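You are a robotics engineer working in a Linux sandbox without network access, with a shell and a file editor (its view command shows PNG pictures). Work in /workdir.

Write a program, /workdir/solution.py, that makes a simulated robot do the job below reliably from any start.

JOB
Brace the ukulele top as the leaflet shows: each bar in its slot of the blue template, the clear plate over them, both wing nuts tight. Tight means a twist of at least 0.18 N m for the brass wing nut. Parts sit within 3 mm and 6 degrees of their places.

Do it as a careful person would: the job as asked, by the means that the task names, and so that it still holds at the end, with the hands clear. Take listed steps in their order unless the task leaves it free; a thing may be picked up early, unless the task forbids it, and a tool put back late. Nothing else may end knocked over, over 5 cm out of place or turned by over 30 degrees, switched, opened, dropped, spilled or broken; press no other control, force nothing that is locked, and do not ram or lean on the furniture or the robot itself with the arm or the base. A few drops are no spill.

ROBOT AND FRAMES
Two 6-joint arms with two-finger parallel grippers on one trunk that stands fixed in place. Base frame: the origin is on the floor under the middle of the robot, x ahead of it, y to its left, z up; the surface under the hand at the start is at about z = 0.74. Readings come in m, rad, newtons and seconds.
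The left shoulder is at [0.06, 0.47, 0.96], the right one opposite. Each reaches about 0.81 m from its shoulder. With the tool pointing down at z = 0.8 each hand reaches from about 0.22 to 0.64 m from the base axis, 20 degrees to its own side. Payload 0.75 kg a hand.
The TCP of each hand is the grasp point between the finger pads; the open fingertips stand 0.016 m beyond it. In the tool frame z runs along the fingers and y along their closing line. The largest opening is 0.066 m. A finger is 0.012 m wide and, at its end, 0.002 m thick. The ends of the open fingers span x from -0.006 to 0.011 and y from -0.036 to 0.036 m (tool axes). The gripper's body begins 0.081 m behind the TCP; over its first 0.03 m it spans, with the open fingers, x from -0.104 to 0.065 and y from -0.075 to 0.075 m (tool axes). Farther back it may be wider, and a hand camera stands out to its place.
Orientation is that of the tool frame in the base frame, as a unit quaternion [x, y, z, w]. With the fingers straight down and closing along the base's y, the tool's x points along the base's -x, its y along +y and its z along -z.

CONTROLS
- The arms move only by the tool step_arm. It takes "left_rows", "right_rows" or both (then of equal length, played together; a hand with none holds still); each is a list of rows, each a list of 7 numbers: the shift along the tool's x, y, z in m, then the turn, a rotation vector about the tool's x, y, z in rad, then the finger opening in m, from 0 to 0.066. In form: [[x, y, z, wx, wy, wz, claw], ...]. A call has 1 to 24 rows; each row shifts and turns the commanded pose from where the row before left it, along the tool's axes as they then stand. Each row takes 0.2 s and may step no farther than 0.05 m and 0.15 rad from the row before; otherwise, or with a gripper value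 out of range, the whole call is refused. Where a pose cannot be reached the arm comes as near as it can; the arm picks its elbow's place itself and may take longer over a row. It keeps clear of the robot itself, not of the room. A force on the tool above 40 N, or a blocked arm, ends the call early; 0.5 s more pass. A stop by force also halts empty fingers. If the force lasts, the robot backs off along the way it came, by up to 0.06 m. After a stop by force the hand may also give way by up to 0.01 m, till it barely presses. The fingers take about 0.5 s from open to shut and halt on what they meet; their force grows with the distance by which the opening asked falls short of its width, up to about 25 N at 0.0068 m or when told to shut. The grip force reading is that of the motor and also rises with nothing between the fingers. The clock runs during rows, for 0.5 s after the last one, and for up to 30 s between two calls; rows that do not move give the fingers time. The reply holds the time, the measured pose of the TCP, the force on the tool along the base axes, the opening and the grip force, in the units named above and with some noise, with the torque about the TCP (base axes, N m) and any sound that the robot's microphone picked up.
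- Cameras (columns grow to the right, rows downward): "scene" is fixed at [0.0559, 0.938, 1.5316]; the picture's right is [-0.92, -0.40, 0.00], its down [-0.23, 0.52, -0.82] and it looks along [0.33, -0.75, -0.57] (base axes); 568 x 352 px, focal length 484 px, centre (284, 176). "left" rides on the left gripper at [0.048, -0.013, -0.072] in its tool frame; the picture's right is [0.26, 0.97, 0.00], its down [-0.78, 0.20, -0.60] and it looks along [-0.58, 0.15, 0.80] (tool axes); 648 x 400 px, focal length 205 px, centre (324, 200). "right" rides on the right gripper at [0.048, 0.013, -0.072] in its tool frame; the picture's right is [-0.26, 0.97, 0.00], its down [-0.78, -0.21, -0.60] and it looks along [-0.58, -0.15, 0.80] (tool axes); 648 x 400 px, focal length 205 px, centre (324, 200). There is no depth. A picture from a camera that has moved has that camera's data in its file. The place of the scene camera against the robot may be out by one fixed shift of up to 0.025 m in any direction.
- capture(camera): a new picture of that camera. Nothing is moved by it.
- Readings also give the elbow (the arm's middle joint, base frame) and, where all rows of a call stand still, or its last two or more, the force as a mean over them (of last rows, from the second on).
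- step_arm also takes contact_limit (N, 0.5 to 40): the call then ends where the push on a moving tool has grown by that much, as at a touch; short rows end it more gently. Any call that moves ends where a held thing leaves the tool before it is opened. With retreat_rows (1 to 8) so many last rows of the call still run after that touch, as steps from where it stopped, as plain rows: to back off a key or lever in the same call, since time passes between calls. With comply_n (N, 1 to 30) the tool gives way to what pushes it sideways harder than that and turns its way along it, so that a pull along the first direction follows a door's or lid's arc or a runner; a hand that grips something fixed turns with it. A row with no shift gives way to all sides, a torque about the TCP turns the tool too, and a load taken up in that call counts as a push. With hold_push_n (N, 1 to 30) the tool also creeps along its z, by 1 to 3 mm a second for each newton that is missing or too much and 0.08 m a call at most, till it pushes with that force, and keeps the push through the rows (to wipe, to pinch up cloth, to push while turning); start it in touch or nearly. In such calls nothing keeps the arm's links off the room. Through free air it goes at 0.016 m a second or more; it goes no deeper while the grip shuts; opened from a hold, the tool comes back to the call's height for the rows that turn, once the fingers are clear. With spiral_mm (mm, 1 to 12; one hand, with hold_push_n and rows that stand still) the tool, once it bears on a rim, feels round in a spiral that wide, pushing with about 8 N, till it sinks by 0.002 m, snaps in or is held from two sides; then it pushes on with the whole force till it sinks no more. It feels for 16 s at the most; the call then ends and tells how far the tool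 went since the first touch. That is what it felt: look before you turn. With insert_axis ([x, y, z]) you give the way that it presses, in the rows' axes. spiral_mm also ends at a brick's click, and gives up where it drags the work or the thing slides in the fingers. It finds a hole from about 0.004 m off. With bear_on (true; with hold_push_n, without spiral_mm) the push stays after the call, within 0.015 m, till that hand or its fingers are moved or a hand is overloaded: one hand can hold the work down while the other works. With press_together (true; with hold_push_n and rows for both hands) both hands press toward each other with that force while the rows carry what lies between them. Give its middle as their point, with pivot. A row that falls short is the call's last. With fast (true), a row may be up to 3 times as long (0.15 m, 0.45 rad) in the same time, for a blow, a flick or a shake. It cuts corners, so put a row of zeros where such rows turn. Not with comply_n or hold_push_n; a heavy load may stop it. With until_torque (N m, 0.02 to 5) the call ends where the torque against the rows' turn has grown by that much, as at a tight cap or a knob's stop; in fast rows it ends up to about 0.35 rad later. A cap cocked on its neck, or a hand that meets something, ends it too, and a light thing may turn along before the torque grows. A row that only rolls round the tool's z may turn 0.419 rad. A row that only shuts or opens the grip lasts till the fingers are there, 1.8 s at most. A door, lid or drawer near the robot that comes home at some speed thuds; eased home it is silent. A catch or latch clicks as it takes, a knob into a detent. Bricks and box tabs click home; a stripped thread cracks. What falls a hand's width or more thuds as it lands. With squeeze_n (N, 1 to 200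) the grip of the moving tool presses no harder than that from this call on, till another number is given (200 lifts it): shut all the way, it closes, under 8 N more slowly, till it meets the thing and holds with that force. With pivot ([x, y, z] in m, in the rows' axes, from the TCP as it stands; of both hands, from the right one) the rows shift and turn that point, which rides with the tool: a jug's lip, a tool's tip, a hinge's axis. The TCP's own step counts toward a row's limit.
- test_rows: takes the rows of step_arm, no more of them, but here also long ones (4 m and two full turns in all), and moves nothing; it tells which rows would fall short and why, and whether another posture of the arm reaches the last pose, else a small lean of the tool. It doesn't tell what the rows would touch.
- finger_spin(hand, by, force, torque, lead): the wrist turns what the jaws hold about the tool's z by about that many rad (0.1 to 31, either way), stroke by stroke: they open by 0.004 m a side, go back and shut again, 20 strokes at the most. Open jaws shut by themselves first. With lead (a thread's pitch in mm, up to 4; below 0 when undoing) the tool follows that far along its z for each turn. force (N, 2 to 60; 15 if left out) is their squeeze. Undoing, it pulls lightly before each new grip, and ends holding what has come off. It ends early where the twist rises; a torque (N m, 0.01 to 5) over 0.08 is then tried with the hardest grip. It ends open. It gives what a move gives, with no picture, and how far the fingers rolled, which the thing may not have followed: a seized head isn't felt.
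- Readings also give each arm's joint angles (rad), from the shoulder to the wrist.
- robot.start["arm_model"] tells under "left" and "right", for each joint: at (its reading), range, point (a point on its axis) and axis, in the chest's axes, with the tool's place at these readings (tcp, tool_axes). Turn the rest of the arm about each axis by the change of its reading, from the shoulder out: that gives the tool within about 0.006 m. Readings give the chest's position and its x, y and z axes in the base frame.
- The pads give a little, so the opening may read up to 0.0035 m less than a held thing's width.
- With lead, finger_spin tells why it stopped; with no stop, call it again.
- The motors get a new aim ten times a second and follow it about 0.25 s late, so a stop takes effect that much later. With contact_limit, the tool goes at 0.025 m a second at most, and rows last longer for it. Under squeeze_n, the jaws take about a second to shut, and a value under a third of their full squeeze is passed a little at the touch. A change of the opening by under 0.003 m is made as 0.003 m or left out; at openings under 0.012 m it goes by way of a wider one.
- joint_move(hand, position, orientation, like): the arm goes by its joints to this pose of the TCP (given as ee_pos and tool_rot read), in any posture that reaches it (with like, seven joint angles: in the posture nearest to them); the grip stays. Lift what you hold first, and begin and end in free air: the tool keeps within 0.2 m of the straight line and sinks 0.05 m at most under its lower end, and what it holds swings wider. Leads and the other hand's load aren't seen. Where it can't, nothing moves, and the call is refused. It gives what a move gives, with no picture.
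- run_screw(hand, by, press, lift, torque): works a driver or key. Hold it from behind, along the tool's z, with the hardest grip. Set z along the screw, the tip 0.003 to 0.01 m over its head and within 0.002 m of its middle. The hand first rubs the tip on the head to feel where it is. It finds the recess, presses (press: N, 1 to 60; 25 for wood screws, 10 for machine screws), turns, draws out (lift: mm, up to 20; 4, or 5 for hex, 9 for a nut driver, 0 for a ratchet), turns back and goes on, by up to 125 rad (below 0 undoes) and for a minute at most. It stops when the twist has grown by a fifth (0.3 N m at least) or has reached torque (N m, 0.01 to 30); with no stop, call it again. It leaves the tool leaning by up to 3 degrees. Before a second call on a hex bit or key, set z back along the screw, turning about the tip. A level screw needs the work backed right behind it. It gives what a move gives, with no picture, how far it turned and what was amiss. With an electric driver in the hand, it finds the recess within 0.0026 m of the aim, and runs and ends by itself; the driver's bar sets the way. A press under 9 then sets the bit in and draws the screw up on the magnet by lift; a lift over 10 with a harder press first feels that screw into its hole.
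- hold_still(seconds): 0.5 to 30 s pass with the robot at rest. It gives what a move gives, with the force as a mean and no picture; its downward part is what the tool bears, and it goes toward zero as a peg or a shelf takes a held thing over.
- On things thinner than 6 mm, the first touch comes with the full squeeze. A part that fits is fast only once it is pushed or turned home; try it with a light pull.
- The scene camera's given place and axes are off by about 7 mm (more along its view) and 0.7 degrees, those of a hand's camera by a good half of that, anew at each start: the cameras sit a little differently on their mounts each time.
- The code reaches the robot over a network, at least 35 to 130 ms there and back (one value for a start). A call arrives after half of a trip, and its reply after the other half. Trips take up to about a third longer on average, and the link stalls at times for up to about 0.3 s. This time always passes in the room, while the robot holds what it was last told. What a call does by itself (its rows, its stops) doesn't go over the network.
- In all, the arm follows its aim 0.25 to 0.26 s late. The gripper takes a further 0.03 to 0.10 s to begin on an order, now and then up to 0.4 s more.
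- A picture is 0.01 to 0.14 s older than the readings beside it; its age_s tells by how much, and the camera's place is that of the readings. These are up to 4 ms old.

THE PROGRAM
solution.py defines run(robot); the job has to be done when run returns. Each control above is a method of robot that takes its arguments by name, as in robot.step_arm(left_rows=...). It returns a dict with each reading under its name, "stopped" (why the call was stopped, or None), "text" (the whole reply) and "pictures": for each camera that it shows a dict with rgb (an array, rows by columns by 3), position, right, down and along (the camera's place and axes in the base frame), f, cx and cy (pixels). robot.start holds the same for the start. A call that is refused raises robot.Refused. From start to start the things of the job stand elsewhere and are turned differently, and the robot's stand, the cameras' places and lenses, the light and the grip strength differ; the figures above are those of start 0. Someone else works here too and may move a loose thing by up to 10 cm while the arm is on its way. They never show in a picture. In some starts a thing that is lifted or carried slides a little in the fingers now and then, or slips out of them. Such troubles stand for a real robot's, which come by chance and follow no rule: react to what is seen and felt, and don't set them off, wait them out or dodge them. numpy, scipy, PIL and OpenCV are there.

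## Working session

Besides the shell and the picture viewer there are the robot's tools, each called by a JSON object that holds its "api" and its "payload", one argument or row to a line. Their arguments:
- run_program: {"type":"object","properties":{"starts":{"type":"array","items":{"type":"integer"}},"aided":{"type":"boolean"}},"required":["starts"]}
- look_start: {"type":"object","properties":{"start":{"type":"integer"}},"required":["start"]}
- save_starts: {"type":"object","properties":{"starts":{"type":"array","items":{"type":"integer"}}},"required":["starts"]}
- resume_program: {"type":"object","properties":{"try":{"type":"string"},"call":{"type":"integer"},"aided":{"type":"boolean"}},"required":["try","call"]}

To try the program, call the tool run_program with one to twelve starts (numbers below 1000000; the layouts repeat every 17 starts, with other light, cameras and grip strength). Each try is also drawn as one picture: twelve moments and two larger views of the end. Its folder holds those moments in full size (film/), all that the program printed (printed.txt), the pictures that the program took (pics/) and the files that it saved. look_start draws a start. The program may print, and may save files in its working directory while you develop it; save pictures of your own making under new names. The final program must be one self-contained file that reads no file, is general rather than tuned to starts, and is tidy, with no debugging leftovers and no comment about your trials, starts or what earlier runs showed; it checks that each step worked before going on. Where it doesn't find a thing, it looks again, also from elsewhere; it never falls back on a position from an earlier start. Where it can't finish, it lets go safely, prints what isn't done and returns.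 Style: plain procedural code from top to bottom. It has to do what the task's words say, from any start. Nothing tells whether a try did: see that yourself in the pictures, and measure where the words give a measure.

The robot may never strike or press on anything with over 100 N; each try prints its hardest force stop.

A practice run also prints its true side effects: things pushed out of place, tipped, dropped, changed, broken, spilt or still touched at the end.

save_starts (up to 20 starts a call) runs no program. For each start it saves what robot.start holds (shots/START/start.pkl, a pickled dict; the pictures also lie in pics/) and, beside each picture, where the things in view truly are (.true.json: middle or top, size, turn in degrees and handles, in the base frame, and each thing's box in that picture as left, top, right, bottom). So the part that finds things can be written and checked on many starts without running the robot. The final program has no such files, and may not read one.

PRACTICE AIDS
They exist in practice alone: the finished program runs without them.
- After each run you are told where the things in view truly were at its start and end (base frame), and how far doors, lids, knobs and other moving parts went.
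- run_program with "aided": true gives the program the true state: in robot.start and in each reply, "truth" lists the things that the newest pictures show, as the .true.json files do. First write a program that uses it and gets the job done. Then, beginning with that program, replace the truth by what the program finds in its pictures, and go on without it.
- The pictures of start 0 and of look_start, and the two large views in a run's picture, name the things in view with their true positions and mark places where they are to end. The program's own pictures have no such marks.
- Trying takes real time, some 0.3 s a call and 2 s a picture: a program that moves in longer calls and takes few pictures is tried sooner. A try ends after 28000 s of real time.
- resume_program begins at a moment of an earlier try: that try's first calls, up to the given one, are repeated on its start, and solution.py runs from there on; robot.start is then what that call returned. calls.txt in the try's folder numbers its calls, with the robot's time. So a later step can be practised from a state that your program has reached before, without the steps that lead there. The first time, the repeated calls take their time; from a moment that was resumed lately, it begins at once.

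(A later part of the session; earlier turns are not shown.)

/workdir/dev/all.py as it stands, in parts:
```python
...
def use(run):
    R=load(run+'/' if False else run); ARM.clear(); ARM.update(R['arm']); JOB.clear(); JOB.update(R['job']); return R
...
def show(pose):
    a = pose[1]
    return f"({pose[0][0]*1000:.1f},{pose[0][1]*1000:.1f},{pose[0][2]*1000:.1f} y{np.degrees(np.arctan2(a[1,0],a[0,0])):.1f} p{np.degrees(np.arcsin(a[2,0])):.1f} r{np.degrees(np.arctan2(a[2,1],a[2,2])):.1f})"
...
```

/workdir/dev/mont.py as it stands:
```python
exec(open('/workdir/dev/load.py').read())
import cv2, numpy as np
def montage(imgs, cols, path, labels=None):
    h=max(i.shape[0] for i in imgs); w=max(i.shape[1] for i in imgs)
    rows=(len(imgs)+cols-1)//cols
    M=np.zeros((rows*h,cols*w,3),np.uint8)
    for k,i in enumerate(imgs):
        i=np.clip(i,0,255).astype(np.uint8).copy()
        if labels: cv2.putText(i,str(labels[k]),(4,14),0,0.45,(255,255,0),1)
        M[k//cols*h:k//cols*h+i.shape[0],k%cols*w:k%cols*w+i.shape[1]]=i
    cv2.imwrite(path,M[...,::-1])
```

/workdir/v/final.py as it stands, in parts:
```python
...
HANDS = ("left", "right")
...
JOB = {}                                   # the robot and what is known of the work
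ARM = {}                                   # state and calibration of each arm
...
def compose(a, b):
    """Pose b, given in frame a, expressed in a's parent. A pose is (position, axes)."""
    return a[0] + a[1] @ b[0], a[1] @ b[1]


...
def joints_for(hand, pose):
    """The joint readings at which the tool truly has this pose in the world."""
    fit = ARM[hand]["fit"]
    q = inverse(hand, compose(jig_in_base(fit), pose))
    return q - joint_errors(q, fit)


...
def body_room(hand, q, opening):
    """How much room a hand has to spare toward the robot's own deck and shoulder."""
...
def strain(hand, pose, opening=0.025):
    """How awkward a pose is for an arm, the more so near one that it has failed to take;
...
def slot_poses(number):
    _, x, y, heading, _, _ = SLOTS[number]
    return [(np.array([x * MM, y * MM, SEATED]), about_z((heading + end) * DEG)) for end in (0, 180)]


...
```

{"api": "run_program", "payload": {
  "starts": [74,76,79,85,88,96],
  "aided": true
}}

```text
start 74: the program ran to its end; ended at 1997 s after 995 calls; force stops 0; side effects: none; picture: runs/029_start74/film.png
truly, at the start (base frame, m): long cross bar middle [0.518, 0.273, 0.753], turned -90.0 degrees; short cross bar middle [0.473, 0.273, 0.753], turned -90.0 degrees; long brace middle [0.456, 0.34, 0.747], turned 180.0 degrees; long brace middle [0.383, 0.273, 0.753], turned -90.0 degrees; long brace middle [0.295, 0.317, 0.753], turned 173.0 degrees; short brace middle [0.221, 0.249, 0.753], turned -108.0 degrees; short brace middle [0.442, 0.233, 0.753], turned -86.0 degrees; clear clamping plate middle [0.488, 0.035, 0.76], turned -90.0 degrees; brass wing nut middle [0.299, -0.226, 0.746], turned -176.0 degrees; brass wing nut middle [0.246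, -0.188, 0.755], turned 54.0 degrees; bracing jig middle [0.313, 0.035, 0.777], turned -90.0 degrees; green job board middle [0.373, 0.065, 0.743], turned -90.0 degrees; black foam pad middle [0.424, 0.621, 0.851]; string cleaner bottle middle [0.428, 0.375, 0.782], turned -90.0 degrees; fretboard oil bottle middle [0.358, 0.375, 0.78], turned -90.0 degrees; guitar polish bottle middle [0.503, 0.375, 0.79], turned -90.0 degrees
truly, at the end (base frame, m): long cross bar middle [0.31, -0.059, 0.776], turned 179.0 degrees; short cross bar middle [0.312, 0.015, 0.776], turned 0.0 degrees; long brace middle [0.28, 0.076, 0.776], turned 99.0 degrees; long brace middle [0.343, 0.076, 0.776], turned -101.0 degrees; long brace middle [0.311, 0.078, 0.776], turned 89.0 degrees; short brace middle [0.339, 0.138, 0.776], turned -21.0 degrees; short brace middle [0.285, 0.139, 0.776], turned 19.0 degrees; clear clamping plate middle [0.31, 0.033, 0.795], turned -91.0 degrees; brass wing nut middle [0.313, 0.179, 0.798], turned -39.0 degrees; brass wing nut middle [0.309, -0.113, 0.799], turned 161.0 degrees; fret wax bottle middle [0.283, 0.375, 0.766], turned -90.0 degrees; fretboard oil bottle middle [0.358, 0.375, 0.78], turned -90.0 degrees; string cleaner bottle middle [0.429, 0.377, 0.782], turned -78.0 degrees; wooden care kit middle [0.348, -0.35, 0.755], turned -90.0 degrees; guitar polish bottle middle [0.502, 0.376, 0.79], turned -91.0 degrees; purple polishing cloth middle [0.595, -0.322, 0.761], its own corners [[0.528, -0.346, 0.741], [0.615, -0.417, 0.742], [0.663, -0.33, 0.764], [0.527, -0.26, 0.741]], 18% lying open
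short cross bar in slot 2: the short cross bar does not show between the fingers
short cross bar in slot 2: the short cross bar is not where it was seen
long brace in slot 5: the fingers missed the long brace
long brace in slot 5: the fingers missed the long brace
long brace in slot 5: the left arm stopped: stopped in row 7 (left hand): the held thing left the tool; the commanded pose is now the measured one
long brace in slot 5: the left arm stopped: stopped in row 1 (left hand): the held thing left the tool; the commanded pose is now the measured one
Done: the top is braced and both wing nuts are tight.

start 76: the program ran to its end; ended at 1607 s after 801 calls; force stops 0; side effects: none; picture: runs/029_start76/film.png
truly, at the start (base frame, m): long cross bar middle [0.568, 0.173, 0.753], turned -90.0 degrees; short cross bar middle [0.523, 0.173, 0.753], turned -90.0 degrees; long brace middle [0.494, 0.158, 0.753], turned 87.0 degrees; long brace middle [0.442, 0.188, 0.753], turned 79.0 degrees; long brace middle [0.388, 0.173, 0.753], turned -90.0 degrees; short brace middle [0.284, 0.223, 0.753], turned -163.0 degrees; short brace middle [0.343, 0.175, 0.753], turned 162.0 degrees; clear clamping plate middle [0.538, -0.065, 0.76], turned -90.0 degrees; brass wing nut middle [0.374, -0.275, 0.755], turned -136.0 degrees; brass wing nut middle [0.272, -0.315, 0.75], turned 68.0 degrees; fretboard oil bottle middle [0.408, 0.275, 0.78], turned -90.0 degrees; fret wax bottle middle [0.333, 0.275, 0.766], turned -90.0 degrees; string cleaner bottle middle [0.478, 0.275, 0.782], turned -90.0 degrees; guitar polish bottle middle [0.553, 0.275, 0.79], turned -90.0 degrees; bracing jig middle [0.363, -0.065, 0.777], turned -90.0 degrees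; green job board middle [0.423, -0.035, 0.743], turned -90.0 degrees
truly, at the end (base frame, m): long cross bar middle [0.361, -0.157, 0.776], turned 0.0 degrees; short cross bar middle [0.363, -0.082, 0.776], turned -1.0 degrees; long brace middle [0.393, -0.021, 0.776], turned 80.0 degrees; long brace middle [0.331, -0.021, 0.776], turned 100.0 degrees; long brace middle [0.362, -0.021, 0.776], turned 90.0 degrees; short brace middle [0.336, 0.041, 0.776], turned 20.0 degrees; short brace middle [0.389, 0.041, 0.776], turned -20.0 degrees; clear clamping plate middle [0.362, -0.064, 0.795], turned -90.0 degrees; brass wing nut middle [0.361, -0.21, 0.799], turned -58.0 degrees; brass wing nut middle [0.363, 0.082, 0.798], turned 175.0 degrees; black foam pad middle [0.474, 0.521, 0.851]; fret wax bottle middle [0.333, 0.275, 0.766], turned -90.0 degrees; wooden care kit middle [0.398, -0.45, 0.755], turned -90.0 degrees; string cleaner bottle middle [0.478, 0.275, 0.782], turned -90.0 degrees; guitar polish bottle middle [0.553, 0.275, 0.79], turned -90.0 degrees
short brace in slot 7: the short brace is not where it was seen
Done: the top is braced and both wing nuts are tight.

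start 79: the program ran to its end; ended at 1810 s after 915 calls; force stops 0; side effects: none; picture: runs/029_start79/film.png
truly, at the start (base frame, m): long cross bar middle [0.665, 0.292, 0.744], turned -179.0 degrees; short cross bar middle [0.623, 0.223, 0.753], turned -90.0 degrees; long brace middle [0.578, 0.223, 0.753], turned -90.0 degrees; long brace middle [0.533, 0.223, 0.753], turned -90.0 degrees; long brace middle [0.495, 0.246, 0.753], turned 96.0 degrees; short brace middle [0.436, 0.214, 0.753], turned -139.0 degrees; short brace middle [0.357, 0.283, 0.753], turned -160.0 degrees; clear clamping plate middle [0.638, -0.015, 0.76], turned -90.0 degrees; brass wing nut middle [0.494, -0.232, 0.755], turned -160.0 degrees; brass wing nut middle [0.594, -0.243, 0.755], turned -155.0 degrees; fret wax bottle middle [0.433, 0.325, 0.766], turned -90.0 degrees; fretboard oil bottle middle [0.508, 0.325, 0.78], turned -90.0 degrees; bracing jig middle [0.463, -0.015, 0.777], turned -90.0 degrees; string cleaner bottle middle [0.578, 0.325, 0.782], turned -90.0 degrees; green job board middle [0.523, 0.015, 0.743], turned -90.0 degrees; guitar polish bottle middle [0.653, 0.325, 0.79], turned -90.0 degrees
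truly, at the end (base frame, m): long cross bar middle [0.463, -0.107, 0.776], turned 0.0 degrees; short cross bar middle [0.463, -0.033, 0.776], turned 0.0 degrees; long brace middle [0.463, 0.028, 0.776], turned -90.0 degrees; long brace middle [0.494, 0.027, 0.776], turned -101.0 degrees; long brace middle [0.432, 0.027, 0.776], turned 100.0 degrees; short brace middle [0.49, 0.091, 0.776], turned -20.0 degrees; short brace middle [0.437, 0.091, 0.776], turned -160.0 degrees; clear clamping plate middle [0.464, -0.016, 0.795], turned -91.0 degrees; brass wing nut middle [0.462, -0.161, 0.799], turned -52.0 degrees; brass wing nut middle [0.465, 0.131, 0.798], turned 89.0 degrees; fret wax bottle middle [0.433, 0.325, 0.766], turned -90.0 degrees; wooden care kit middle [0.498, -0.4, 0.755], turned -90.0 degrees; fretboard oil bottle middle [0.508, 0.325, 0.78], turned -90.0 degrees; string cleaner bottle middle [0.578, 0.325, 0.782], turned -90.0 degrees
left wing nut tried again: the wing nut had slackened
Done: the top is braced and both wing nuts are tight.

start 85: the program ran to its end; ended at 229 s after 97 calls; force stops 0; side effects: br bar0 is still touched; picture: runs/029_start85/film.png
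truly, at the start (base frame, m): long cross bar middle [0.618, 0.173, 0.753], turned -90.0 degrees; short cross bar middle [0.573, 0.173, 0.753], turned -90.0 degrees; long brace middle [0.52, 0.203, 0.753], turned 81.0 degrees; long brace middle [0.483, 0.173, 0.753], turned -90.0 degrees; long brace middle [0.438, 0.173, 0.753], turned -90.0 degrees; short brace middle [0.393, 0.173, 0.753], turned -90.0 degrees; short brace middle [0.316, 0.182, 0.753], turned 59.0 degrees; clear clamping plate middle [0.588, -0.065, 0.76], turned -90.0 degrees; brass wing nut middle [0.341, -0.271, 0.755], turned -61.0 degrees; brass wing nut middle [0.612, -0.258, 0.755], turned 76.0 degrees; bracing jig middle [0.413, -0.065, 0.777], turned -90.0 degrees; green job board middle [0.473, -0.035, 0.743], turned -90.0 degrees; fret wax bottle middle [0.383, 0.275, 0.766], turned -90.0 degrees; fretboard oil bottle middle [0.458, 0.275, 0.78], turned -90.0 degrees; string cleaner bottle middle [0.528, 0.275, 0.782], turned -90.0 degrees; bracing leaflet middle [0.753, -0.035, 0.873], turned -90.0 degrees
truly, at the end (base frame, m): long cross bar middle [0.613, 0.172, 0.868], turned -90.0 degrees; short cross bar middle [0.573, 0.173, 0.753], turned -90.0 degrees; long brace middle [0.52, 0.203, 0.753], turned 81.0 degrees; long brace middle [0.483, 0.173, 0.753], turned -90.0 degrees; long brace middle [0.438, 0.173, 0.753], turned -90.0 degrees; short brace middle [0.393, 0.173, 0.753], turned -90.0 degrees; short brace middle [0.316, 0.182, 0.753], turned 59.0 degrees; clear clamping plate middle [0.588, -0.065, 0.76], turned -90.0 degrees; brass wing nut middle [0.341, -0.271, 0.755], turned -61.0 degrees; brass wing nut middle [0.612, -0.258, 0.755], turned 76.0 degrees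; guitar polish bottle middle [0.603, 0.275, 0.79], turned -90.0 degrees; string cleaner bottle middle [0.528, 0.275, 0.782], turned -90.0 degrees; fretboard oil bottle middle [0.458, 0.275, 0.78], turned -90.0 degrees; bracing leaflet middle [0.753, -0.035, 0.873], turned -90.0 degrees; fret wax bottle middle [0.383, 0.275, 0.766], turned -90.0 degrees; green job board middle [0.473, -0.035, 0.743], turned -90.0 degrees
long cross bar in slot 1: the hands cannot meet to turn the long cross bar upright
long cross bar in slot 1: there is no place to put the long cross bar down
long cross bar in slot 1: there is no place to put the long cross bar down
long cross bar in slot 1: there is no place to put the long cross bar down
long cross bar in slot 1: there is no place to put the long cross bar down
long cross bar in slot 1: there is no place to put the long cross bar down
long cross bar in slot 1: there is no place to put the long cross bar down
long cross bar in slot 1: there is no place to put the long cross bar down
long cross bar in slot 1: there is no place to put the long cross bar down
long cross bar in slot 1: there is no place to put the long cross bar down
taking the hands away: there is no place to put the long cross bar down
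taking the hands away: there is no place to put the long cross bar down
taking the hands away: there is no place to put the long cross bar down
Not done: long cross bar in slot 1; short cross bar in slot 2; long brace in slot 3; long brace in slot 4; long brace in slot 5; short brace in slot 6; short brace in slot 7; bottles back in place; check of the bars; clear plate; right wing nut on its stud; left wing nut on its stud; right wing nut run down; left wing nut tight; right wing nut tight; left wing nut tried again; right wing nut tried again; taking the hands away

start 88: the program ran to its end; ended at 1548 s after 793 calls; force stops 0; side effects: none; picture: runs/029_start88/film.png
truly, at the start (base frame, m): long cross bar middle [0.477, 0.391, 0.753], turned -118.0 degrees; short cross bar middle [0.205, 0.449, 0.751], turned -95.0 degrees; long brace middle [0.428, 0.373, 0.753], turned -90.0 degrees; long brace middle [0.383, 0.373, 0.753], turned -90.0 degrees; long brace middle [0.338, 0.373, 0.753], turned -90.0 degrees; short brace middle [0.222, 0.323, 0.753], turned 179.0 degrees; short brace middle [0.308, 0.371, 0.753], turned 89.0 degrees; clear clamping plate middle [0.488, 0.135, 0.76], turned -90.0 degrees; brass wing nut middle [0.466, -0.06, 0.755], turned -11.0 degrees; brass wing nut middle [0.313, -0.085, 0.755], turned -93.0 degrees; fretboard oil bottle middle [0.358, 0.475, 0.78], turned -90.0 degrees; fret wax bottle middle [0.283, 0.475, 0.766], turned -90.0 degrees; string cleaner bottle middle [0.428, 0.475, 0.782], turned -90.0 degrees; guitar polish bottle middle [0.503, 0.475, 0.79], turned -90.0 degrees; black foam pad middle [0.424, 0.721, 0.851]; wooden care kit middle [0.348, -0.25, 0.755], turned -90.0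 degrees
truly, at the end (base frame, m): long cross bar middle [0.312, 0.045, 0.776], turned 0.0 degrees; short cross bar middle [0.312, 0.118, 0.776], turned 0.0 degrees; long brace middle [0.312, 0.181, 0.776], turned -90.0 degrees; long brace middle [0.281, 0.18, 0.776], turned -80.0 degrees; long brace middle [0.344, 0.18, 0.776], turned -100.0 degrees; short brace middle [0.285, 0.242, 0.776], turned -160.0 degrees; short brace middle [0.339, 0.242, 0.776], turned 160.0 degrees; clear clamping plate middle [0.311, 0.138, 0.795], turned 90.0 degrees; brass wing nut middle [0.311, -0.009, 0.799], turned -30.0 degrees; brass wing nut middle [0.313, 0.283, 0.798], turned -159.0 degrees; fret wax bottle middle [0.283, 0.475, 0.766], turned -90.0 degrees; fretboard oil bottle middle [0.358, 0.475, 0.78], turned -90.0 degrees; string cleaner bottle middle [0.428, 0.475, 0.782], turned -90.0 degrees; guitar polish bottle middle [0.503, 0.475, 0.79], turned -90.0 degrees; wooden care kit middle [0.348, -0.25, 0.755], turned -90.0 degrees; black foam pad middle [0.424, 0.721, 0.851]
left wing nut on its stud: the wing nut does not go over the stud
Done: the top is braced and both wing nuts are tight.

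start 96: the program ran to its end; ended at 2010 s after 1103 calls; force stops 0; side effects: none; picture: runs/029_start96/film.png
truly, at the start (base frame, m): long cross bar middle [0.665, 0.292, 0.744], turned -179.0 degrees; short cross bar middle [0.623, 0.223, 0.753], turned -90.0 degrees; long brace middle [0.578, 0.223, 0.753], turned -90.0 degrees; long brace middle [0.533, 0.223, 0.753], turned -90.0 degrees; long brace middle [0.495, 0.246, 0.753], turned 96.0 degrees; short brace middle [0.436, 0.214, 0.753], turned -139.0 degrees; short brace middle [0.357, 0.283, 0.753], turned -160.0 degrees; clear clamping plate middle [0.638, -0.015, 0.76], turned -90.0 degrees; brass wing nut middle [0.494, -0.232, 0.755], turned -160.0 degrees; brass wing nut middle [0.594, -0.243, 0.755], turned -155.0 degrees; bracing jig middle [0.463, -0.015, 0.777], turned -90.0 degrees; fret wax bottle middle [0.433, 0.325, 0.766], turned -90.0 degrees; green job board middle [0.523, 0.015, 0.743], turned -90.0 degrees; fretboard oil bottle middle [0.508, 0.325, 0.78], turned -90.0 degrees; string cleaner bottle middle [0.578, 0.325, 0.782], turned -90.0 degrees; guitar polish bottle middle [0.653, 0.325, 0.79], turned -90.0 degrees
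truly, at the end (base frame, m): long cross bar middle [0.458, -0.107, 0.776], turned 179.0 degrees; short cross bar middle [0.459, -0.033, 0.776], turned -1.0 degrees; long brace middle [0.492, 0.027, 0.776], turned -101.0 degrees; long brace middle [0.43, 0.029, 0.776], turned 99.0 degrees; long brace middle [0.461, 0.028, 0.776], turned 89.0 degrees; short brace middle [0.489, 0.09, 0.776], turned -21.0 degrees; short brace middle [0.436, 0.091, 0.776], turned 19.0 degrees; clear clamping plate middle [0.459, -0.014, 0.795], turned -92.0 degrees; brass wing nut middle [0.456, -0.161, 0.799], turned -42.0 degrees; brass wing nut middle [0.463, 0.131, 0.798], turned -153.0 degrees; wooden care kit middle [0.498, -0.4, 0.755], turned -90.0 degrees; fretboard oil bottle middle [0.508, 0.325, 0.78], turned -90.0 degrees; black foam pad middle [0.574, 0.571, 0.851]; string cleaner bottle middle [0.578, 0.325, 0.782], turned -90.0 degrees
long brace in slot 3: the long brace does not show between the fingers
long brace in slot 3: the long brace is not where it was seen
right wing nut tried again: the wing nut had slackened
Done: the top is braced and both wing nuts are tight.
```

```bash
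cd /workdir; grep -v -E "candidate|stops so far| down |stroke|twist" runs/029_start85/log.txt | cut -c1-260 | head -80
```

```text
[2 0s] jig 291 (411.2,-65.9,741.4 y-1.5 p2.0 r-0.9)
[8 18s] calib right 373 0.83 [ -3.58 -10.27   8.2   21.09   4.81 -14.71] 1
[10 23s] calib right 291 0.84 [2.47 1.35 1.69 8.12 9.34 0.02] 1
[12 30s] calib right 399 0.92 [-0.21  3.33  0.79 -5.78 -4.18 -3.26] 1
[14 33s] calib right 306 0.88 [-0.23 -0.5  -0.91  3.07 -5.56  0.41] 1
[16 39s] calib right 350 0.81 [-1.97 -0.42 -0.57  3.22 -6.28  0.36] 1
[18 46s] calib right 280 0.8 [ -3.84   1.7   -2.71  -1.79 -19.71  -3.34] 1
[20 50s] calib right 304 0.92 [ 0.74 -0.34  0.59  3.17  5.    0.91] 1
[22 54s] calib right 357 0.94 [ 0.62 -0.07  0.11  1.94  1.45 -1.88] 1
[34 81s] calib left 377 0.89 [ -8.8    1.41  -0.7  -19.42   4.08 -45.36] 1
[36 84s] calib left 353 0.88 [ -3.96   1.     0.    -4.13 -15.65   2.24] 1
[38 88s] calib left 373 0.86 [ 0.81 -1.25  0.63  6.62  4.69  2.45] 1
[40 95s] calib left 379 0.91 [ 0.31 -0.36 -0.5  -0.36 -3.29 -0.07] 1
[42 99s] calib left 352 0.94 [-0.26 -0.16 -0.66 -1.36 -2.99  0.04] 1
[44 104s] calib left 381 0.86 [ 0.64 -0.26  0.37 -0.85  1.91  1.5 ] 1
[46 108s] calib left 364 0.83 [ 1.61  0.43  0.14 -1.9   7.12  1.42] 1
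[48 111s] calib left 359 0.82 [ 1.54  0.08 -0.89 -0.11 10.97  3.66] 1
[68 170s] study long cross bar (205.0,238.1,13.2 y90.1 p0.1 r-3.4) 0.949 (205,238,13 y-90 T0)
[68 170s] plan long cross bar 7.329 left (-1.4,3.3,14.4 y-1.7 p-6.8 r165.9) 27.878 7.283
[71 177s] refine long cross bar (205.0,237.5,13.5 y90.0 p-0.2 r-1.2) 0.915 [-0.04 -0.58  0.  ] (205,238,13 y-90 T0)
[77 189s] gap long cross bar 7.8 [ 0.7  -1.9   2.44] [-1.4  0.8  3.4]
[79 191s] grip long cross bar 0.881 [  0.77   0.18  -0.79 -11.65  -8.69   3.9 ] (202.4,238.7,48.2 y89.8 p-0.5 r-15.0) (202,239,49 y-90 T14)
[79 191s] held long cross bar inf
[79 191s] spot long cross bar inf None
[79 191s] MARK before hand-over
[79 191s] SETBACK long cross bar in slot 1 the hands cannot meet to turn the long cross bar upright 
[82 197s] held long cross bar inf
[82 197s] spot long cross bar inf None
[82 197s] spot long cross bar inf None
[85 202s] held long cross bar inf
[85 202s] spot long cross bar inf None
[85 202s] spot long cross bar inf None
[86 204s] held long cross bar inf
[86 204s] spot long cross bar inf None
[86 204s] spot long cross bar inf None
[87 208s] held long cross bar inf
[87 208s] spot long cross bar inf None
[87 208s] spot long cross bar inf None
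[88 210s] held long cross bar inf
[88 210s] spot long cross bar inf None
[88 210s] spot long cross bar inf None
[89 213s] held long cross bar inf
[89 213s] spot long cross bar inf None
[89 213s] spot long cross bar inf None
[90 216s] held long cross bar inf
[90 216s] spot long cross bar inf None
[90 216s] spot long cross bar inf None
[91 218s] held long cross bar inf
[91 218s] spot long cross bar inf None
[91 218s] spot long cross bar inf None
[92 221s] held long cross bar inf
[92 221s] spot long cross bar inf None
[92 221s] spot long cross bar inf None
[93 224s] spot long cross bar inf None
[95 226s] spot long cross bar inf None
[97 229s] spot long cross bar inf None
[97 229s] MARK end
[97 229s] real time 441.005 cpu 90.629 MB 244.1
```

```bash
cd /workdir; for s in 79 96; do echo == $s; grep -E "nut seen|twist|SETBACK|nut tight|stroke|STOPPED" runs/029_start$s/log.txt | cut -c1-200 | awk '/MARK nut tight/{c++} c>=1' | head -75; done
```

```text
== 79
[776 1574s] MARK nut tight
[781 1589s] nut seen 0.87 (-0.5,-146.4,60.0 y166.8 p-1.0 r0.3) (-1,-145,59 y-13 T0)
[790 1606s]   stroke 0 True 12.9 [ 0.01  0.02 -0.93] [ 0.04 -0.05  0.18]
[796 1617s] STOPPED step_arm stopped in row 4 (right hand): the torque grew by the amount asked; the commanded pose is now the measured one
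[796 1617s]   stroke 1 False 13.1 [-1.14  0.67 -1.44] [-0.04  0.18 -0.07]
[797 1618s]   twist 0.16 -1.48 13.1 [-3.6 -2.6 -1.7]
[798 1618s]   twist 0.24 -1.44 13.1 [-2.6 -3.2 -2.6]
[799 1619s]   twist 0.27 -1.41 13.1 [-1.6 -1.4 -1.4]
[800 1620s]   twist 0.24 -1.367 13.3 [-2.8 -2.3 -1.9]
[801 1621s]   twist 0.23 -1.323 13.5 [-2.7 -3.5 -2.6]
[802 1622s]   twist 0.26 -1.279 13.7 [-2.4 -2.  -3.1]
[803 1623s]   twist 0.33 -1.255 13.7 [-1.1 -0.9 -2.5]
[804 1623s]   twist 0.29 -1.222 13.7 [-3.1 -2.  -3. ]
[805 1624s]   twist 0.29 -1.183 13.7 [ 1.9  1.3 -1.2]
[806 1625s]   twist 0.29 -1.147 13.7 [-2.8 -3.2 -2.3]
[807 1626s]   twist 0.36 -1.115 13.9 [-1.1 -1.2 -1.9]
[808 1627s]   twist 0.31 -1.087 13.9 [ 1.8  1.3 -1.7]
[809 1628s]   twist 0.38 -1.079 13.9 [-2.4 -1.  -2.6]
[810 1628s]   twist 0.41 -1.063 13.9 [3.2 2.4 0.1]
[811 1629s]   twist 0.34 -1.031 13.9 [-2.8 -1.5 -2.5]
[812 1630s]   twist 0.33 -1.011 13.9 [ 1.5  0.9 -0.4]
[813 1631s]   twist 0.43 -1.0 13.9 [-1.5 -2.4 -1.8]
[814 1632s]   twist 0.45 -0.979 13.9 [ 3.3  2.3 -0.7]
[822 1646s] nut seen 0.802 (-0.4,-146.6,58.8 y129.1 p-0.6 r-0.6) (-2,-146,59 y-51 T0)
[822 1646s] MARK nut tight
[827 1661s] nut seen 0.789 (0.3,146.6,58.6 y-2.2 p0.4 r0.4) (0,146,58 y177 T0)
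[838 1682s]   stroke 0 True 12.9 [ 0.33  1.57 -2.41] [0.12 0.09 0.12]
[844 1693s] STOPPED step_arm stopped in row 3 (left hand): the torque grew by the amount asked; the commanded pose is now the measured one
[844 1693s]   stroke 1 False 13.1 [1.41 0.14 0.64] [ 0.18  0.13 -0.02]
[845 1693s]   twist 0.23 -1.742 13.1 [-4.3  2.7 -2.5]
[846 1694s]   twist 0.24 -1.703 13.3 [-2.8  3.2 -1.8]
[847 1695s]   twist 0.29 -1.663 13.5 [-2.9  2.  -2. ]
[848 1696s]   twist 0.33 -1.627 13.7 [-2.5  1.6 -2.5]
[849 1697s]   twist 0.28 -1.613 13.9 [-5.1  3.8 -2.8]
[850 1698s]   twist 0.46 -1.585 14.1 [-0.2 -0.3 -1.6]
[858 1710s] nut seen 0.844 (-0.3,146.3,60.0 y89.6 p-0.3 r-1.1) (1,146,58 y89 T0)
[858 1710s] MARK nut tight
[858 1710s] SETBACK left wing nut tried again the wing nut had slackened 
[864 1724s] nut seen 0.857 (-0.4,146.2,60.2 y89.5 p-0.2 r-1.0) (1,146,58 y89 T0)
[873 1737s]   stroke 0 True 12.9 [ 1.78  3.15 -1.77] [ 0.03 -0.07  0.12]
[878 1745s] STOPPED step_arm stopped in row 3 (left hand): the torque grew by the amount asked; the commanded pose is now the measured one
[878 1745s]   stroke 1 False 12.9 [ 0.04 -0.43 -0.07] [ 0.16  0.08 -0.03]
[879 1746s]   twist 0.16 -1.763 12.9 [-2.   0.7 -0.1]
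[880 1747s]   twist 0.34 -1.735 13.1 [-3.9  3.4 -1.9]
[881 1747s]   twist 0.43 -1.723 13.1 [-0.3 -1.1 -1. ]
[882 1748s]   twist 0.5 -1.71 13.1 [-4.2  3.1 -1.7]
[890 1761s] nut seen 0.858 (0.1,145.9,59.4 y89.9 p0.7 r-1.0) (2,146,58 y89 T0)
[890 1761s] MARK nut tight
[895 1775s] nut seen 0.824 (-0.7,-145.7,61.0 y129.2 p-0.8 r-0.3) (-1,-146,59 y-52 T0)
[903 1789s] STOPPED step_arm stopped in row 4 (right hand): the torque grew by the amount asked; the commanded pose is now the measured one
[903 1789s]   stroke 0 False 13.1 [ 0.31  0.06 -2.23] [-0.12 -0.02  0.01]
[904 1790s]   twist 0.27 -1.124 13.1 [-0.7 -0.8  0.8]
[905 1791s]   twist 0.42 -1.105 13.1 [-1.5 -1.7 -1.2]
[906 1792s]   twist 0.45 -1.084 13.1 [-3.  -2.6 -3.1]
[914 1804s] nut seen 0.827 (-0.2,-146.5,59.2 y128.0 p0.7 r-0.4) (-1,-146,59 y-52 T0)
[914 1804s] MARK nut tight
== 96
[842 1684s] MARK nut tight
[847 1698s] nut seen 0.835 (-0.9,-145.5,61.9 y165.7 p-1.1 r-0.1) (-1,-146,60 y-15 T0)
[859 1720s]   stroke 0 True 13.9 [-1.26  0.94 -2.58] [-0.14  0.17  0.11]
[865 1734s]   stroke 1 True 13.0 [ 0.2  -1.33 -0.93] [-0.07  0.16  0.16]
[871 1744s] STOPPED step_arm stopped in row 3 (right hand): the torque grew by the amount asked; the commanded pose is now the measured one
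[871 1744s]   stroke 2 False 13.0 [-1.92  1.13 -1.54] [ 0.08 -0.21 -0.16]
[872 1745s]   twist 0.12 -1.623 13.0 [4.  3.2 0.8]
[873 1746s]   twist 0.24 -1.593 13.0 [ 1.5 -0.3 -0.2]
[874 1747s]   twist 0.21 -1.553 13.0 [3.  1.  2.1]
[875 1748s]   twist 0.25 -1.517 13.0 [ 1.8 -0.3 -0.7]
[876 1748s]   twist 0.31 -1.484 13.0 [-2.2 -1.7 -2.3]
[877 1749s]   twist 0.26 -1.461 13.0 [ 1.2  0.  -2.1]
[878 1750s]   twist 0.29 -1.426 13.0 [-1.7 -1.3 -2.7]
[879 1751s]   twist 0.27 -1.384 13.0 [ 2.8  1.5 -1.8]
[880 1752s]   twist 0.22 -1.335 13.1 [5.  2.9 3.7]
[881 1753s]   twist 0.16 -1.295 13.1 [-2.4 -0.7 -3.1]
[882 1753s]   twist 0.2 -1.257 13.1 [6.2 4.5 1.9]
[883 1754s]   twist 0.28 -1.223 13.1 [-0.8 -2.3 -1.2]
[884 1755s]   twist 0.28 -1.182 13.1 [4.2 3.2 0. ]
[885 1756s]   twist 0.29 -1.143 13.1 [ 2.8  1.5 -0.6]
[886 1757s]   twist 0.25 -1.103 13.1 [4.3 3.  0.5]
[887 1758s]   twist 0.17 -1.058 13.1 [-1.4 -0.2 -2.8]
[888 1758s]   twist 0.31 -1.026 13.1 [4.6 2.5 0.9]
[889 1759s]   twist 0.28 -1.002 13.1 [4.7 2.8 0.5]
[890 1760s]   twist 0.27 -0.958 13.1 [-2.2 -0.9 -2.3]
[891 1761s]   twist 0.24 -0.92 13.1 [5.1 4.2 3.7]
[892 1762s]   twist 0.28 -0.881 13.1 [-1.8 -1.1 -1.3]
[893 1763s]   twist 0.23 -0.834 13.1 [3.7 1.3 0.2]
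[894 1764s]   twist 0.32 -0.801 13.1 [1.1 0.  0.9]
[895 1764s]   twist 0.26 -0.785 13.1 [-2.6 -2.2 -1.9]
[896 1765s]   twist 0.29 -0.745 13.1 [ 2.6  1.8 -1.7]
[897 1766s]   twist 0.3 -0.705 13.1 [-1.5 -1.  -2.8]
[898 1767s]   twist 0.31 -0.684 13.1 [ 2.2  1.9 -0.5]
[899 1768s]   twist 0.28 -0.661 13.1 [-1.1 -2.1 -1.8]
[900 1769s]   twist 0.3 -0.628 13.1 [1.7 1.1 0.2]
[901 1770s]   twist 0.29 -0.604 13.1 [ 2.7  1.1 -0.6]
[902 1770s]   twist 0.32 -0.565 13.1 [4.5 2.3 0.1]
[903 1771s]   twist 0.31 -0.545 13.1 [4.8 2.6 0.4]
[904 1772s]   twist 0.3 -0.524 13.1 [ 4.   3.2 -0.4]
[905 1773s]   twist 0.3 -0.51 13.1 [2.3 1.9 1.4]
[906 1774s]   twist 0.25 -0.483 13.1 [ 1.  -1.3 -1.2]
[907 1775s]   twist 0.29 -0.445 13.3 [-1.1 -0.8 -0.7]
[908 1775s]   twist 0.31 -0.407 13.3 [ 5.2  2.5 -0.4]
[909 1776s]   twist 0.3 -0.386 13.3 [ 2.   0.2 -1.1]
[910 1777s]   twist 0.28 -0.363 13.3 [ 0.7 -0.5 -2.6]
[911 1778s]   twist 0.29 -0.326 13.3 [-1.  -2.5 -2.4]
[912 1779s]   twist 0.29 -0.288 13.3 [-2.2 -1.6 -1.8]
[913 1780s]   twist 0.29 -0.241 13.5 [2.2 0.8 0.3]
[914 1781s]   twist 0.3 -0.204 13.5 [ 1.3  0.  -0.7]
[915 1781s]   twist 0.32 -0.183 13.5 [ 1.4 -0.3 -0.9]
[916 1782s]   twist 0.25 -0.168 13.5 [ 0.2 -0.3 -0.6]
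[917 1783s]   twist 0.3 -0.127 13.5 [ 1.6  0.9 -0.2]
[918 1784s]   twist 0.3 -0.108 13.5 [ 1.2  0.1 -0.4]
[919 1785s]   twist 0.33 -0.087 13.5 [ 0.6 -1.2 -1. ]
[920 1786s]   twist 0.33 -0.068 13.5 [ 0.7  0.4 -0.7]
[921 1786s]   twist 0.31 -0.047 13.5 [ 1.4  0.8 -0.3]
[922 1787s]   twist 0.28 -0.026 13.5 [ 0.7 -0.1 -0.1]
[923 1788s]   twist 0.29 0.014 13.5 [ 1.1 -1.3 -0.7]
[924 1789s]   twist 0.33 0.051 13.5 [-0.7 -1.8 -1.9]
[925 1790s]   twist 0.29 0.072 13.7 [ 0.5  0.1 -1.6]
[926 1791s]   twist 0.32 0.112 13.7 [5.2 1.9 1. ]
[927 1792s]   twist 0.31 0.133 13.7 [ 0.9  0.3 -1.1]
[928 1792s]   twist 0.29 0.154 13.7 [-2.3 -3.4 -0.3]
[929 1793s]   twist 0.32 0.19 13.7 [-2.4 -2.2 -1.9]
[930 1794s]   twist 0.31 0.211 13.7 [-4.1 -2.6 -0.9]
[931 1795s]   twist 0.32 0.232 13.7 [-2.1 -3.2 -1.8]
[932 1796s]   twist 0.29 0.25 13.7 [-3.3 -3.2 -1.2]
[933 1797s]   twist 0.25 0.297 13.7 [ 1.4 -0.8  2.9]
[934 1798s]   twist 0.3 0.333 13.7 [ 0.5 -1.   0.1]
[935 1798s]   twist 0.28 0.354 13.7 [ 0.  -2.6 -1. ]
[936 1799s]   twist 0.32 0.391 13.7 [-0.6 -1.3  0.6]
[937 1800s]   twist 0.32 0.412 13.7 [-0.2 -1.5 -0.3]
[938 1801s]   twist 0.33 0.431 13.7 [-0.1 -1.2 -0.3]
[939 1802s]   twist 0.35 0.452 13.7 [-0.1 -1.5 -0.1]
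[940 1803s]   twist 0.31 0.471 13.7 [ 0.  -1.2  0.6]
```

```bash
cd /workdir; for s in 74 76 79 88 96; do echo == $s; grep -E "nut seen|twist|SETBACK|nut tight|nut snug|stroke" runs/029_start$s/log.txt | awk '/MARK nut snug/{c++} c>=1' | python3 -c "
import sys,re
tw=[]
for l in sys.stdin:
    if 'twist' in l:
        p=l.split('twist')[1].split(); tw.append((float(p[0]),float(p[1]),float(p[2]))); continue
    if tw: print('      twist n=%d from q=%.2f to %.2f (%.0f deg) gap %.1f->%.1f last %s'%(len(tw),tw[0][1],tw[-1][1],(tw[-1][1]-tw[0][1])*57.3,tw[0][2],tw[-1][2],[t[0] for t in tw[-6:]])); tw=[]
    print(re.sub(r'\[ *-?[\d.]+ +-?[\d.]+ +-?[\d.]+ *\]','',l.rstrip())[:130])
"; done
```

```text
== 74
[778 1633s] MARK nut snug
[784 1651s] nut seen 0.861 (-0.1,146.2,64.7 y46.1 p0.4 r0.2) (0,143,64 y46 T0)
[793 1667s]   stroke 0 True 13.9  
[799 1682s]   stroke 1 True 13.9  
[804 1694s]   stroke 2 True 13.9  
[809 1704s]   stroke 3 True 13.9  
[814 1715s]   stroke 4 True 13.9  
[818 1725s]   stroke 5 True 13.9  
[823 1735s]   stroke 6 True 13.9  
[828 1744s]   stroke 7 True 13.7  
[833 1758s]   stroke 8 True 13.7  
[838 1771s]   stroke 9 True 12.8  
[843 1782s]   stroke 10 True 12.8  
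[848 1794s]   stroke 11 True 12.8  
[853 1805s]   stroke 12 False 12.8  
      twist n=30 from q=-0.47 to 0.26 (41 deg) gap 12.8->13.0 last [0.38, 0.37, 0.4, 0.44, 0.37, 0.46]
[891 1840s] nut seen 0.82 (-0.4,146.0,59.1 y144.9 p-1.2 r-1.9) (0,144,58 y-36 T0)
[891 1840s] MARK nut tight
[896 1852s] nut seen 0.9 (-0.2,-146.4,59.7 y5.3 p1.0 r-0.1) (-3,-148,59 y-175 T0)
[904 1865s]   stroke 0 True 12.8  
[909 1873s]   stroke 1 False 13.0  
      twist n=15 from q=-1.68 to -1.38 (17 deg) gap 13.0->13.4 last [0.35, 0.32, 0.39, 0.35, 0.41, 0.45]
[932 1896s] nut seen 0.864 (-0.6,-145.5,61.4 y166.6 p-0.4 r0.5) (-3,-148,59 y166 T0)
[932 1896s] MARK nut tight
[937 1911s] nut seen 0.798 (-0.3,146.1,58.8 y144.5 p-0.8 r-0.2) (0,144,58 y-36 T0)
[946 1924s]   stroke 0 False 12.8  
      twist n=6 from q=0.22 to 0.31 (5 deg) gap 12.8->13.0 last [0.26, 0.32, 0.35, 0.36, 0.41, 0.47]
[960 1942s] nut seen 0.784 (-0.3,146.0,58.8 y141.6 p-0.2 r-1.0) (0,144,58 y-39 T0)
[960 1942s] MARK nut tight
[965 1954s] nut seen 0.838 (0.0,-146.7,60.4 y166.3 p-0.5 r0.8) (-3,-148,59 y166 T0)
[973 1969s]   stroke 0 False 13.0  
      twist n=11 from q=-1.45 to -1.22 (13 deg) gap 13.0->13.9 last [0.3, 0.31, 0.44, 0.39, 0.4, 0.45]
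[992 1989s] nut seen 0.838 (-0.2,-146.7,60.5 y161.7 p-0.4 r0.8) (-4,-148,59 y161 T0)
[992 1989s] MARK nut tight
== 76
[587 1238s] MARK nut snug
[594 1257s] nut seen 0.844 (-0.3,146.3,64.7 y88.9 p0.5 r-0.8) (0,145,64 y-91 T0)
[603 1271s]   stroke 0 True 13.6  
[609 1286s]   stroke 1 True 13.6  
[615 1300s]   stroke 2 True 13.6  
[619 1308s]   stroke 3 True 13.6  
[625 1320s]   stroke 4 True 13.6  
[631 1333s]   stroke 5 True 13.6  
[637 1348s]   stroke 6 True 13.6  
[643 1361s]   stroke 7 True 13.6  
[647 1369s]   stroke 8 True 13.6  
[651 1378s]   stroke 9 True 13.6  
[657 1391s]   stroke 10 True 12.9  
[662 1401s]   stroke 11 True 12.9  
[668 1413s]   stroke 12 True 12.9  
[673 1423s]   stroke 13 False 12.9  
      twist n=20 from q=-0.81 to -0.40 (24 deg) gap 12.9->12.9 last [0.37, 0.43, 0.41, 0.43, 0.43, 0.45]
[701 1450s] nut seen 0.868 (-0.4,146.5,59.1 y-2.7 p-0.3 r0.3) (0,146,58 y177 T0)
[701 1450s] MARK nut tight
[706 1464s] nut seen 0.766 (-0.5,-146.0,61.1 y166.2 p0.0 r0.4) (-1,-146,59 y-14 T0)
[716 1482s]   stroke 0 True 12.9  
[721 1491s]   stroke 1 False 12.9  
      twist n=15 from q=-1.53 to -1.07 (26 deg) gap 12.9->13.6 last [0.32, 0.31, 0.25, 0.39, 0.31, 0.45]
[744 1514s] nut seen 0.844 (-0.7,-146.1,60.4 y131.8 p0.3 r0.2) (-2,-146,59 y-48 T0)
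[744 1514s] MARK nut tight
[750 1530s] nut seen 0.849 (-0.4,146.2,59.0 y-3.3 p-1.0 r0.0) (0,146,58 y177 T0)
[758 1543s]   stroke 0 False 12.9  
      twist n=4 from q=-0.43 to -0.37 (3 deg) gap 12.9->12.9 last [0.23, 0.37, 0.41, 0.49]
[770 1559s] nut seen 0.827 (-0.5,146.3,59.3 y175.5 p0.8 r-0.7) (0,147,58 y175 T0)
[770 1559s] MARK nut tight
[775 1570s] nut seen 0.835 (-0.7,-145.9,60.7 y132.0 p-0.1 r-0.2) (-2,-145,59 y-48 T0)
[783 1584s]   stroke 0 False 12.9  
      twist n=9 from q=-1.16 to -0.98 (10 deg) gap 12.9->12.9 last [0.37, 0.38, 0.38, 0.38, 0.41, 0.52]
[800 1603s] nut seen 0.793 (-0.6,-146.0,60.5 y123.2 p-0.7 r-0.7) (-2,-145,59 y-58 T0)
[800 1603s] MARK nut tight
== 79
[658 1358s] MARK nut snug
[664 1377s] nut seen 0.859 (-0.3,146.0,65.4 y90.6 p-0.2 r-0.8) (0,146,64 y-90 T0)
[671 1388s]   stroke 0 True 13.9  
[677 1400s]   stroke 1 True 13.9  
[683 1412s]   stroke 2 True 13.9  
[689 1425s]   stroke 3 True 13.9  
[694 1435s]   stroke 4 True 13.9  
[700 1448s]   stroke 5 True 13.9  
[706 1460s]   stroke 6 True 13.9  
[712 1474s]   stroke 7 True 13.7  
[718 1486s]   stroke 8 True 12.9  
[723 1497s]   stroke 9 True 12.9  
[728 1507s]   stroke 10 True 13.1  
[733 1518s]   stroke 11 True 12.9  
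[738 1528s]   stroke 12 True 12.9  
[744 1540s]   stroke 13 False 12.9  
      twist n=24 from q=-0.67 to -0.13 (31 deg) gap 12.9->13.1 last [0.39, 0.44, 0.39, 0.43, 0.42, 0.45]
[776 1574s] nut seen 0.79 (-0.2,146.0,59.4 y-2.2 p1.1 r-0.4) (0,147,58 y177 T0)
[776 1574s] MARK nut tight
[781 1589s] nut seen 0.87 (-0.5,-146.4,60.0 y166.8 p-1.0 r0.3) (-1,-145,59 y-13 T0)
[790 1606s]   stroke 0 True 12.9  
[796 1617s]   stroke 1 False 13.1  
      twist n=18 from q=-1.48 to -0.98 (29 deg) gap 13.1->13.9 last [0.38, 0.41, 0.34, 0.33, 0.43, 0.45]
[822 1646s] nut seen 0.802 (-0.4,-146.6,58.8 y129.1 p-0.6 r-0.6) (-2,-146,59 y-51 T0)
[822 1646s] MARK nut tight
[827 1661s] nut seen 0.789 (0.3,146.6,58.6 y-2.2 p0.4 r0.4) (0,146,58 y177 T0)
[838 1682s]   stroke 0 True 12.9  
[844 1693s]   stroke 1 False 13.1  
      twist n=6 from q=-1.74 to -1.58 (9 deg) gap 13.1->14.1 last [0.23, 0.24, 0.29, 0.33, 0.28, 0.46]
[858 1710s] nut seen 0.844 (-0.3,146.3,60.0 y89.6 p-0.3 r-1.1) (1,146,58 y89 T0)
[858 1710s] MARK nut tight
[858 1710s] SETBACK left wing nut tried again the wing nut had slackened
[864 1724s] nut seen 0.857 (-0.4,146.2,60.2 y89.5 p-0.2 r-1.0) (1,146,58 y89 T0)
[873 1737s]   stroke 0 True 12.9  
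[878 1745s]   stroke 1 False 12.9  
      twist n=4 from q=-1.76 to -1.71 (3 deg) gap 12.9->13.1 last [0.16, 0.34, 0.43, 0.5]
[890 1761s] nut seen 0.858 (0.1,145.9,59.4 y89.9 p0.7 r-1.0) (2,146,58 y89 T0)
[890 1761s] MARK nut tight
[895 1775s] nut seen 0.824 (-0.7,-145.7,61.0 y129.2 p-0.8 r-0.3) (-1,-146,59 y-52 T0)
[903 1789s]   stroke 0 False 13.1  
      twist n=3 from q=-1.12 to -1.08 (2 deg) gap 13.1->13.1 last [0.27, 0.42, 0.45]
[914 1804s] nut seen 0.827 (-0.2,-146.5,59.2 y128.0 p0.7 r-0.4) (-1,-146,59 y-52 T0)
[914 1804s] MARK nut tight
== 88
[584 1180s] MARK nut snug
[590 1196s] nut seen 0.864 (-0.5,146.1,65.4 y89.3 p0.0 r-0.3) (1,147,64 y-91 T0)
[598 1209s]   stroke 0 True 13.9  
[602 1220s]   stroke 1 True 13.9  
[606 1228s]   stroke 2 True 13.9  
[612 1241s]   stroke 3 True 13.9  
[617 1252s]   stroke 4 True 13.9  
[623 1265s]   stroke 5 True 13.9  
[628 1276s]   stroke 6 True 13.9  
[633 1287s]   stroke 7 True 13.9  
[638 1299s]   stroke 8 True 13.9  
[643 1310s]   stroke 9 True 13.7  
[649 1324s]   stroke 10 True 13.7  
[653 1333s]   stroke 11 True 13.4  
[658 1345s]   stroke 12 True 12.8  
[663 1354s]   stroke 13 False 12.8  
      twist n=18 from q=-1.00 to -0.58 (24 deg) gap 12.8->13.0 last [0.39, 0.4, 0.42, 0.35, 0.35, 0.47]
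[689 1381s] nut seen 0.783 (-0.5,145.9,59.0 y23.0 p0.4 r1.2) (0,147,58 y-158 T0)
[689 1381s] MARK nut tight
[694 1395s] nut seen 0.839 (-0.9,-145.4,59.9 y7.5 p0.8 r-0.4) (0,-145,59 y8 T0)
[702 1408s]   stroke 0 True 12.8  
[708 1418s]   stroke 1 False 13.0  
      twist n=23 from q=-1.57 to -1.01 (32 deg) gap 13.0->13.9 last [0.38, 0.42, 0.4, 0.4, 0.43, 0.47]
[739 1451s] nut seen 0.795 (-0.7,-146.2,59.1 y152.9 p-0.1 r0.1) (-2,-145,59 y-28 T0)
[739 1451s] MARK nut tight
[744 1465s] nut seen 0.806 (-0.2,146.0,58.7 y23.2 p0.9 r0.9) (0,147,58 y-158 T0)
[753 1481s]   stroke 0 False 12.8  
      twist n=4 from q=-0.59 to -0.53 (3 deg) gap 12.8->13.0 last [0.18, 0.37, 0.39, 0.51]
[765 1496s] nut seen 0.748 (-0.1,146.0,58.9 y21.4 p0.6 r0.4) (0,148,58 y-159 T0)
[765 1496s] MARK nut tight
[770 1510s] nut seen 0.782 (-0.7,-146.3,59.4 y152.8 p-0.4 r0.3) (-2,-144,59 y-28 T0)
[777 1522s]   stroke 0 False 12.8  
      twist n=5 from q=-1.19 to -1.11 (5 deg) gap 12.8->13.0 last [0.21, 0.32, 0.42, 0.43, 0.48]
[790 1540s] nut seen 0.783 (-1.0,-145.2,60.1 y151.7 p-0.6 r-0.5) (-2,-144,59 y-30 T0)
[790 1540s] MARK nut tight
== 96
[735 1478s] MARK nut snug
[741 1495s] nut seen 0.848 (0.3,146.5,65.9 y134.3 p-0.6 r0.3) (0,146,64 y-46 T0)
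[752 1512s]   stroke 0 True 13.1  
[758 1526s]   stroke 1 True 13.7  
[763 1537s]   stroke 2 True 13.9  
[768 1547s]   stroke 3 True 13.9  
[774 1560s]   stroke 4 True 13.9  
[780 1573s]   stroke 5 True 13.9  
[786 1585s]   stroke 6 True 13.7  
[792 1598s]   stroke 7 True 13.7  
[798 1612s]   stroke 8 True 13.0  
[804 1625s]   stroke 9 True 13.0  
[810 1639s]   stroke 10 True 13.0  
[814 1648s]   stroke 11 True 13.0  
[818 1657s]   stroke 12 True 13.0  
[822 1663s]   stroke 13 False 13.0  
      twist n=12 from q=-1.02 to -0.71 (17 deg) gap 13.0->13.0 last [0.29, 0.33, 0.33, 0.39, 0.3, 0.45]
[842 1684s] nut seen 0.817 (0.6,146.3,58.5 y28.1 p-2.8 r-0.4) (0,146,58 y-150 T0)
[842 1684s] MARK nut tight
[847 1698s] nut seen 0.835 (-0.9,-145.5,61.9 y165.7 p-1.1 r-0.1) (-1,-146,60 y-15 T0)
[859 1720s]   stroke 0 True 13.9  
[865 1734s]   stroke 1 True 13.0  
[871 1744s]   stroke 2 False 13.0  
      twist n=98 from q=-1.62 to 1.09 (155 deg) gap 13.0->13.7 last [0.33, 0.35, 0.33, 0.39, 0.31, 0.45]
[977 1838s] nut seen 0.881 (-0.6,-145.2,60.6 y11.2 p0.7 r-1.1) (-5,-146,59 y10 T0)
[977 1838s] MARK nut tight
[982 1852s] nut seen 0.783 (0.5,146.4,58.5 y28.5 p-0.4 r0.1) (0,146,58 y-152 T0)
[991 1868s]   stroke 0 False 13.0  
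      twist n=4 from q=-0.71 to -0.66 (3 deg) gap 13.0->13.1 last [0.25, 0.36, 0.44, 0.5]
[1003 1883s] nut seen 0.809 (0.3,146.4,59.3 y27.3 p-1.6 r-0.8) (0,146,58 y-152 T0)
[1003 1883s] MARK nut tight
[1008 1896s] nut seen 0.823 (-0.6,-145.3,60.7 y11.4 p0.6 r-0.6) (-5,-146,59 y10 T0)
[1016 1909s]   stroke 0 False 13.0  
      twist n=41 from q=0.93 to 1.76 (48 deg) gap 13.0->13.1 last [0.4, 0.41, 0.42, 0.39, 0.37, 0.45]
[1065 1956s] nut seen 0.795 (-0.7,-145.5,61.4 y146.1 p-0.2 r0.2) (-6,-145,59 y-36 T0)
[1065 1956s] MARK nut tight
[1065 1956s] SETBACK right wing nut tried again the wing nut had slackened
[1069 1963s] nut seen 0.877 (-0.7,-145.4,61.0 y146.0 p-0.6 r-0.1) (-6,-145,59 y-36 T0)
[1079 1980s]   stroke 0 False 13.1  
      twist n=15 from q=-1.42 to -1.14 (16 deg) gap 13.0->13.7 last [0.37, 0.39, 0.43, 0.42, 0.43, 0.46]
[1102 2005s] nut seen 0.818 (-0.8,-145.6,61.2 y139.6 p-0.2 r-0.6) (-7,-146,59 y-42 T0)
[1102 2005s] MARK nut tight
```

```bash
cd /workdir; cat > dev/t65.py <<'E'
exec(open('/workdir/dev/all.py').read())
R=use('029_start85')
print(show(JOB['place']), show(JOB['jig']))
for t in JOB['things']: print(t['kind'],show(t['pose']),t['hand'],round(t['share'],2))
for h in HANDS: print(h,ARM[h]['barred'],ARM[h]['fit'])
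th=[t for t in JOB['things'] if t['hand']][0]
print(show(th['grip']))
for target in slot_poses(0):
    pose=compose(compose(JOB['place'],target),th['grip']); q=joints_for('left',pose); print(show(pose),q,strain('left',pose),body_room('left',q,0.025))
E
python3 dev/t65.py
```

```text
(0.0,0.0,0.0 y0.0 p0.0 r0.0) (411.2,-65.9,740.0 y-1.5 p0.0 r0.0)
plate (174.7,-0.5,24.0 y90.0 p0.0 r0.0) None 0.86
long cross bar (205.0,237.5,13.5 y90.0 p-0.2 r-1.2) left 0.95
short cross bar (160.2,237.7,13.5 y89.8 p0.0 r0.0) None 0.95
long brace (25.4,237.8,13.5 y90.0 p0.0 r0.0) None 0.83
long brace (107.0,267.5,13.5 y80.9 p0.0 r0.0) None 0.93
long brace (69.4,237.8,13.5 y90.0 p0.0 r0.0) None 0.75
short brace (-20.4,237.7,13.5 y89.9 p0.0 r0.0) None 0.95
short brace (-97.3,246.8,13.5 y59.5 p0.0 r0.0) None 0.88
wing nut (200.2,-193.0,15.5 y75.6 p0.0 r0.0) None 0.91
wing nut (-71.8,-206.1,15.5 y119.6 p0.0 r0.0) None 0.8
left [] [-0.    0.    0.01 -0.01 -0.03  0.01 -0.    0.   -0.    0.   -0.   -0.   -0.   -0.    0.   -0.   -0.    0.    0.01  0.02]
right [] [-0.   -0.   -0.01  0.02  0.01 -0.04 -0.   -0.   -0.01 -0.    0.   -0.    0.    0.    0.    0.    0.   -0.   -0.    0.03]
(-0.5,0.0,11.8 y0.2 p-6.2 r-179.3)
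(-0.5,-92.2,48.2 y0.2 p-6.2 r-179.3) [-1.03  0.03 -0.01 -0.08  1.71  2.09] inf 0.08336932320441352
(0.5,-92.2,48.2 y-179.8 p-6.2 r-179.3) [-1.08  0.04 -0.01  0.1   1.58 -1.09] inf 0.10706521788782271
```

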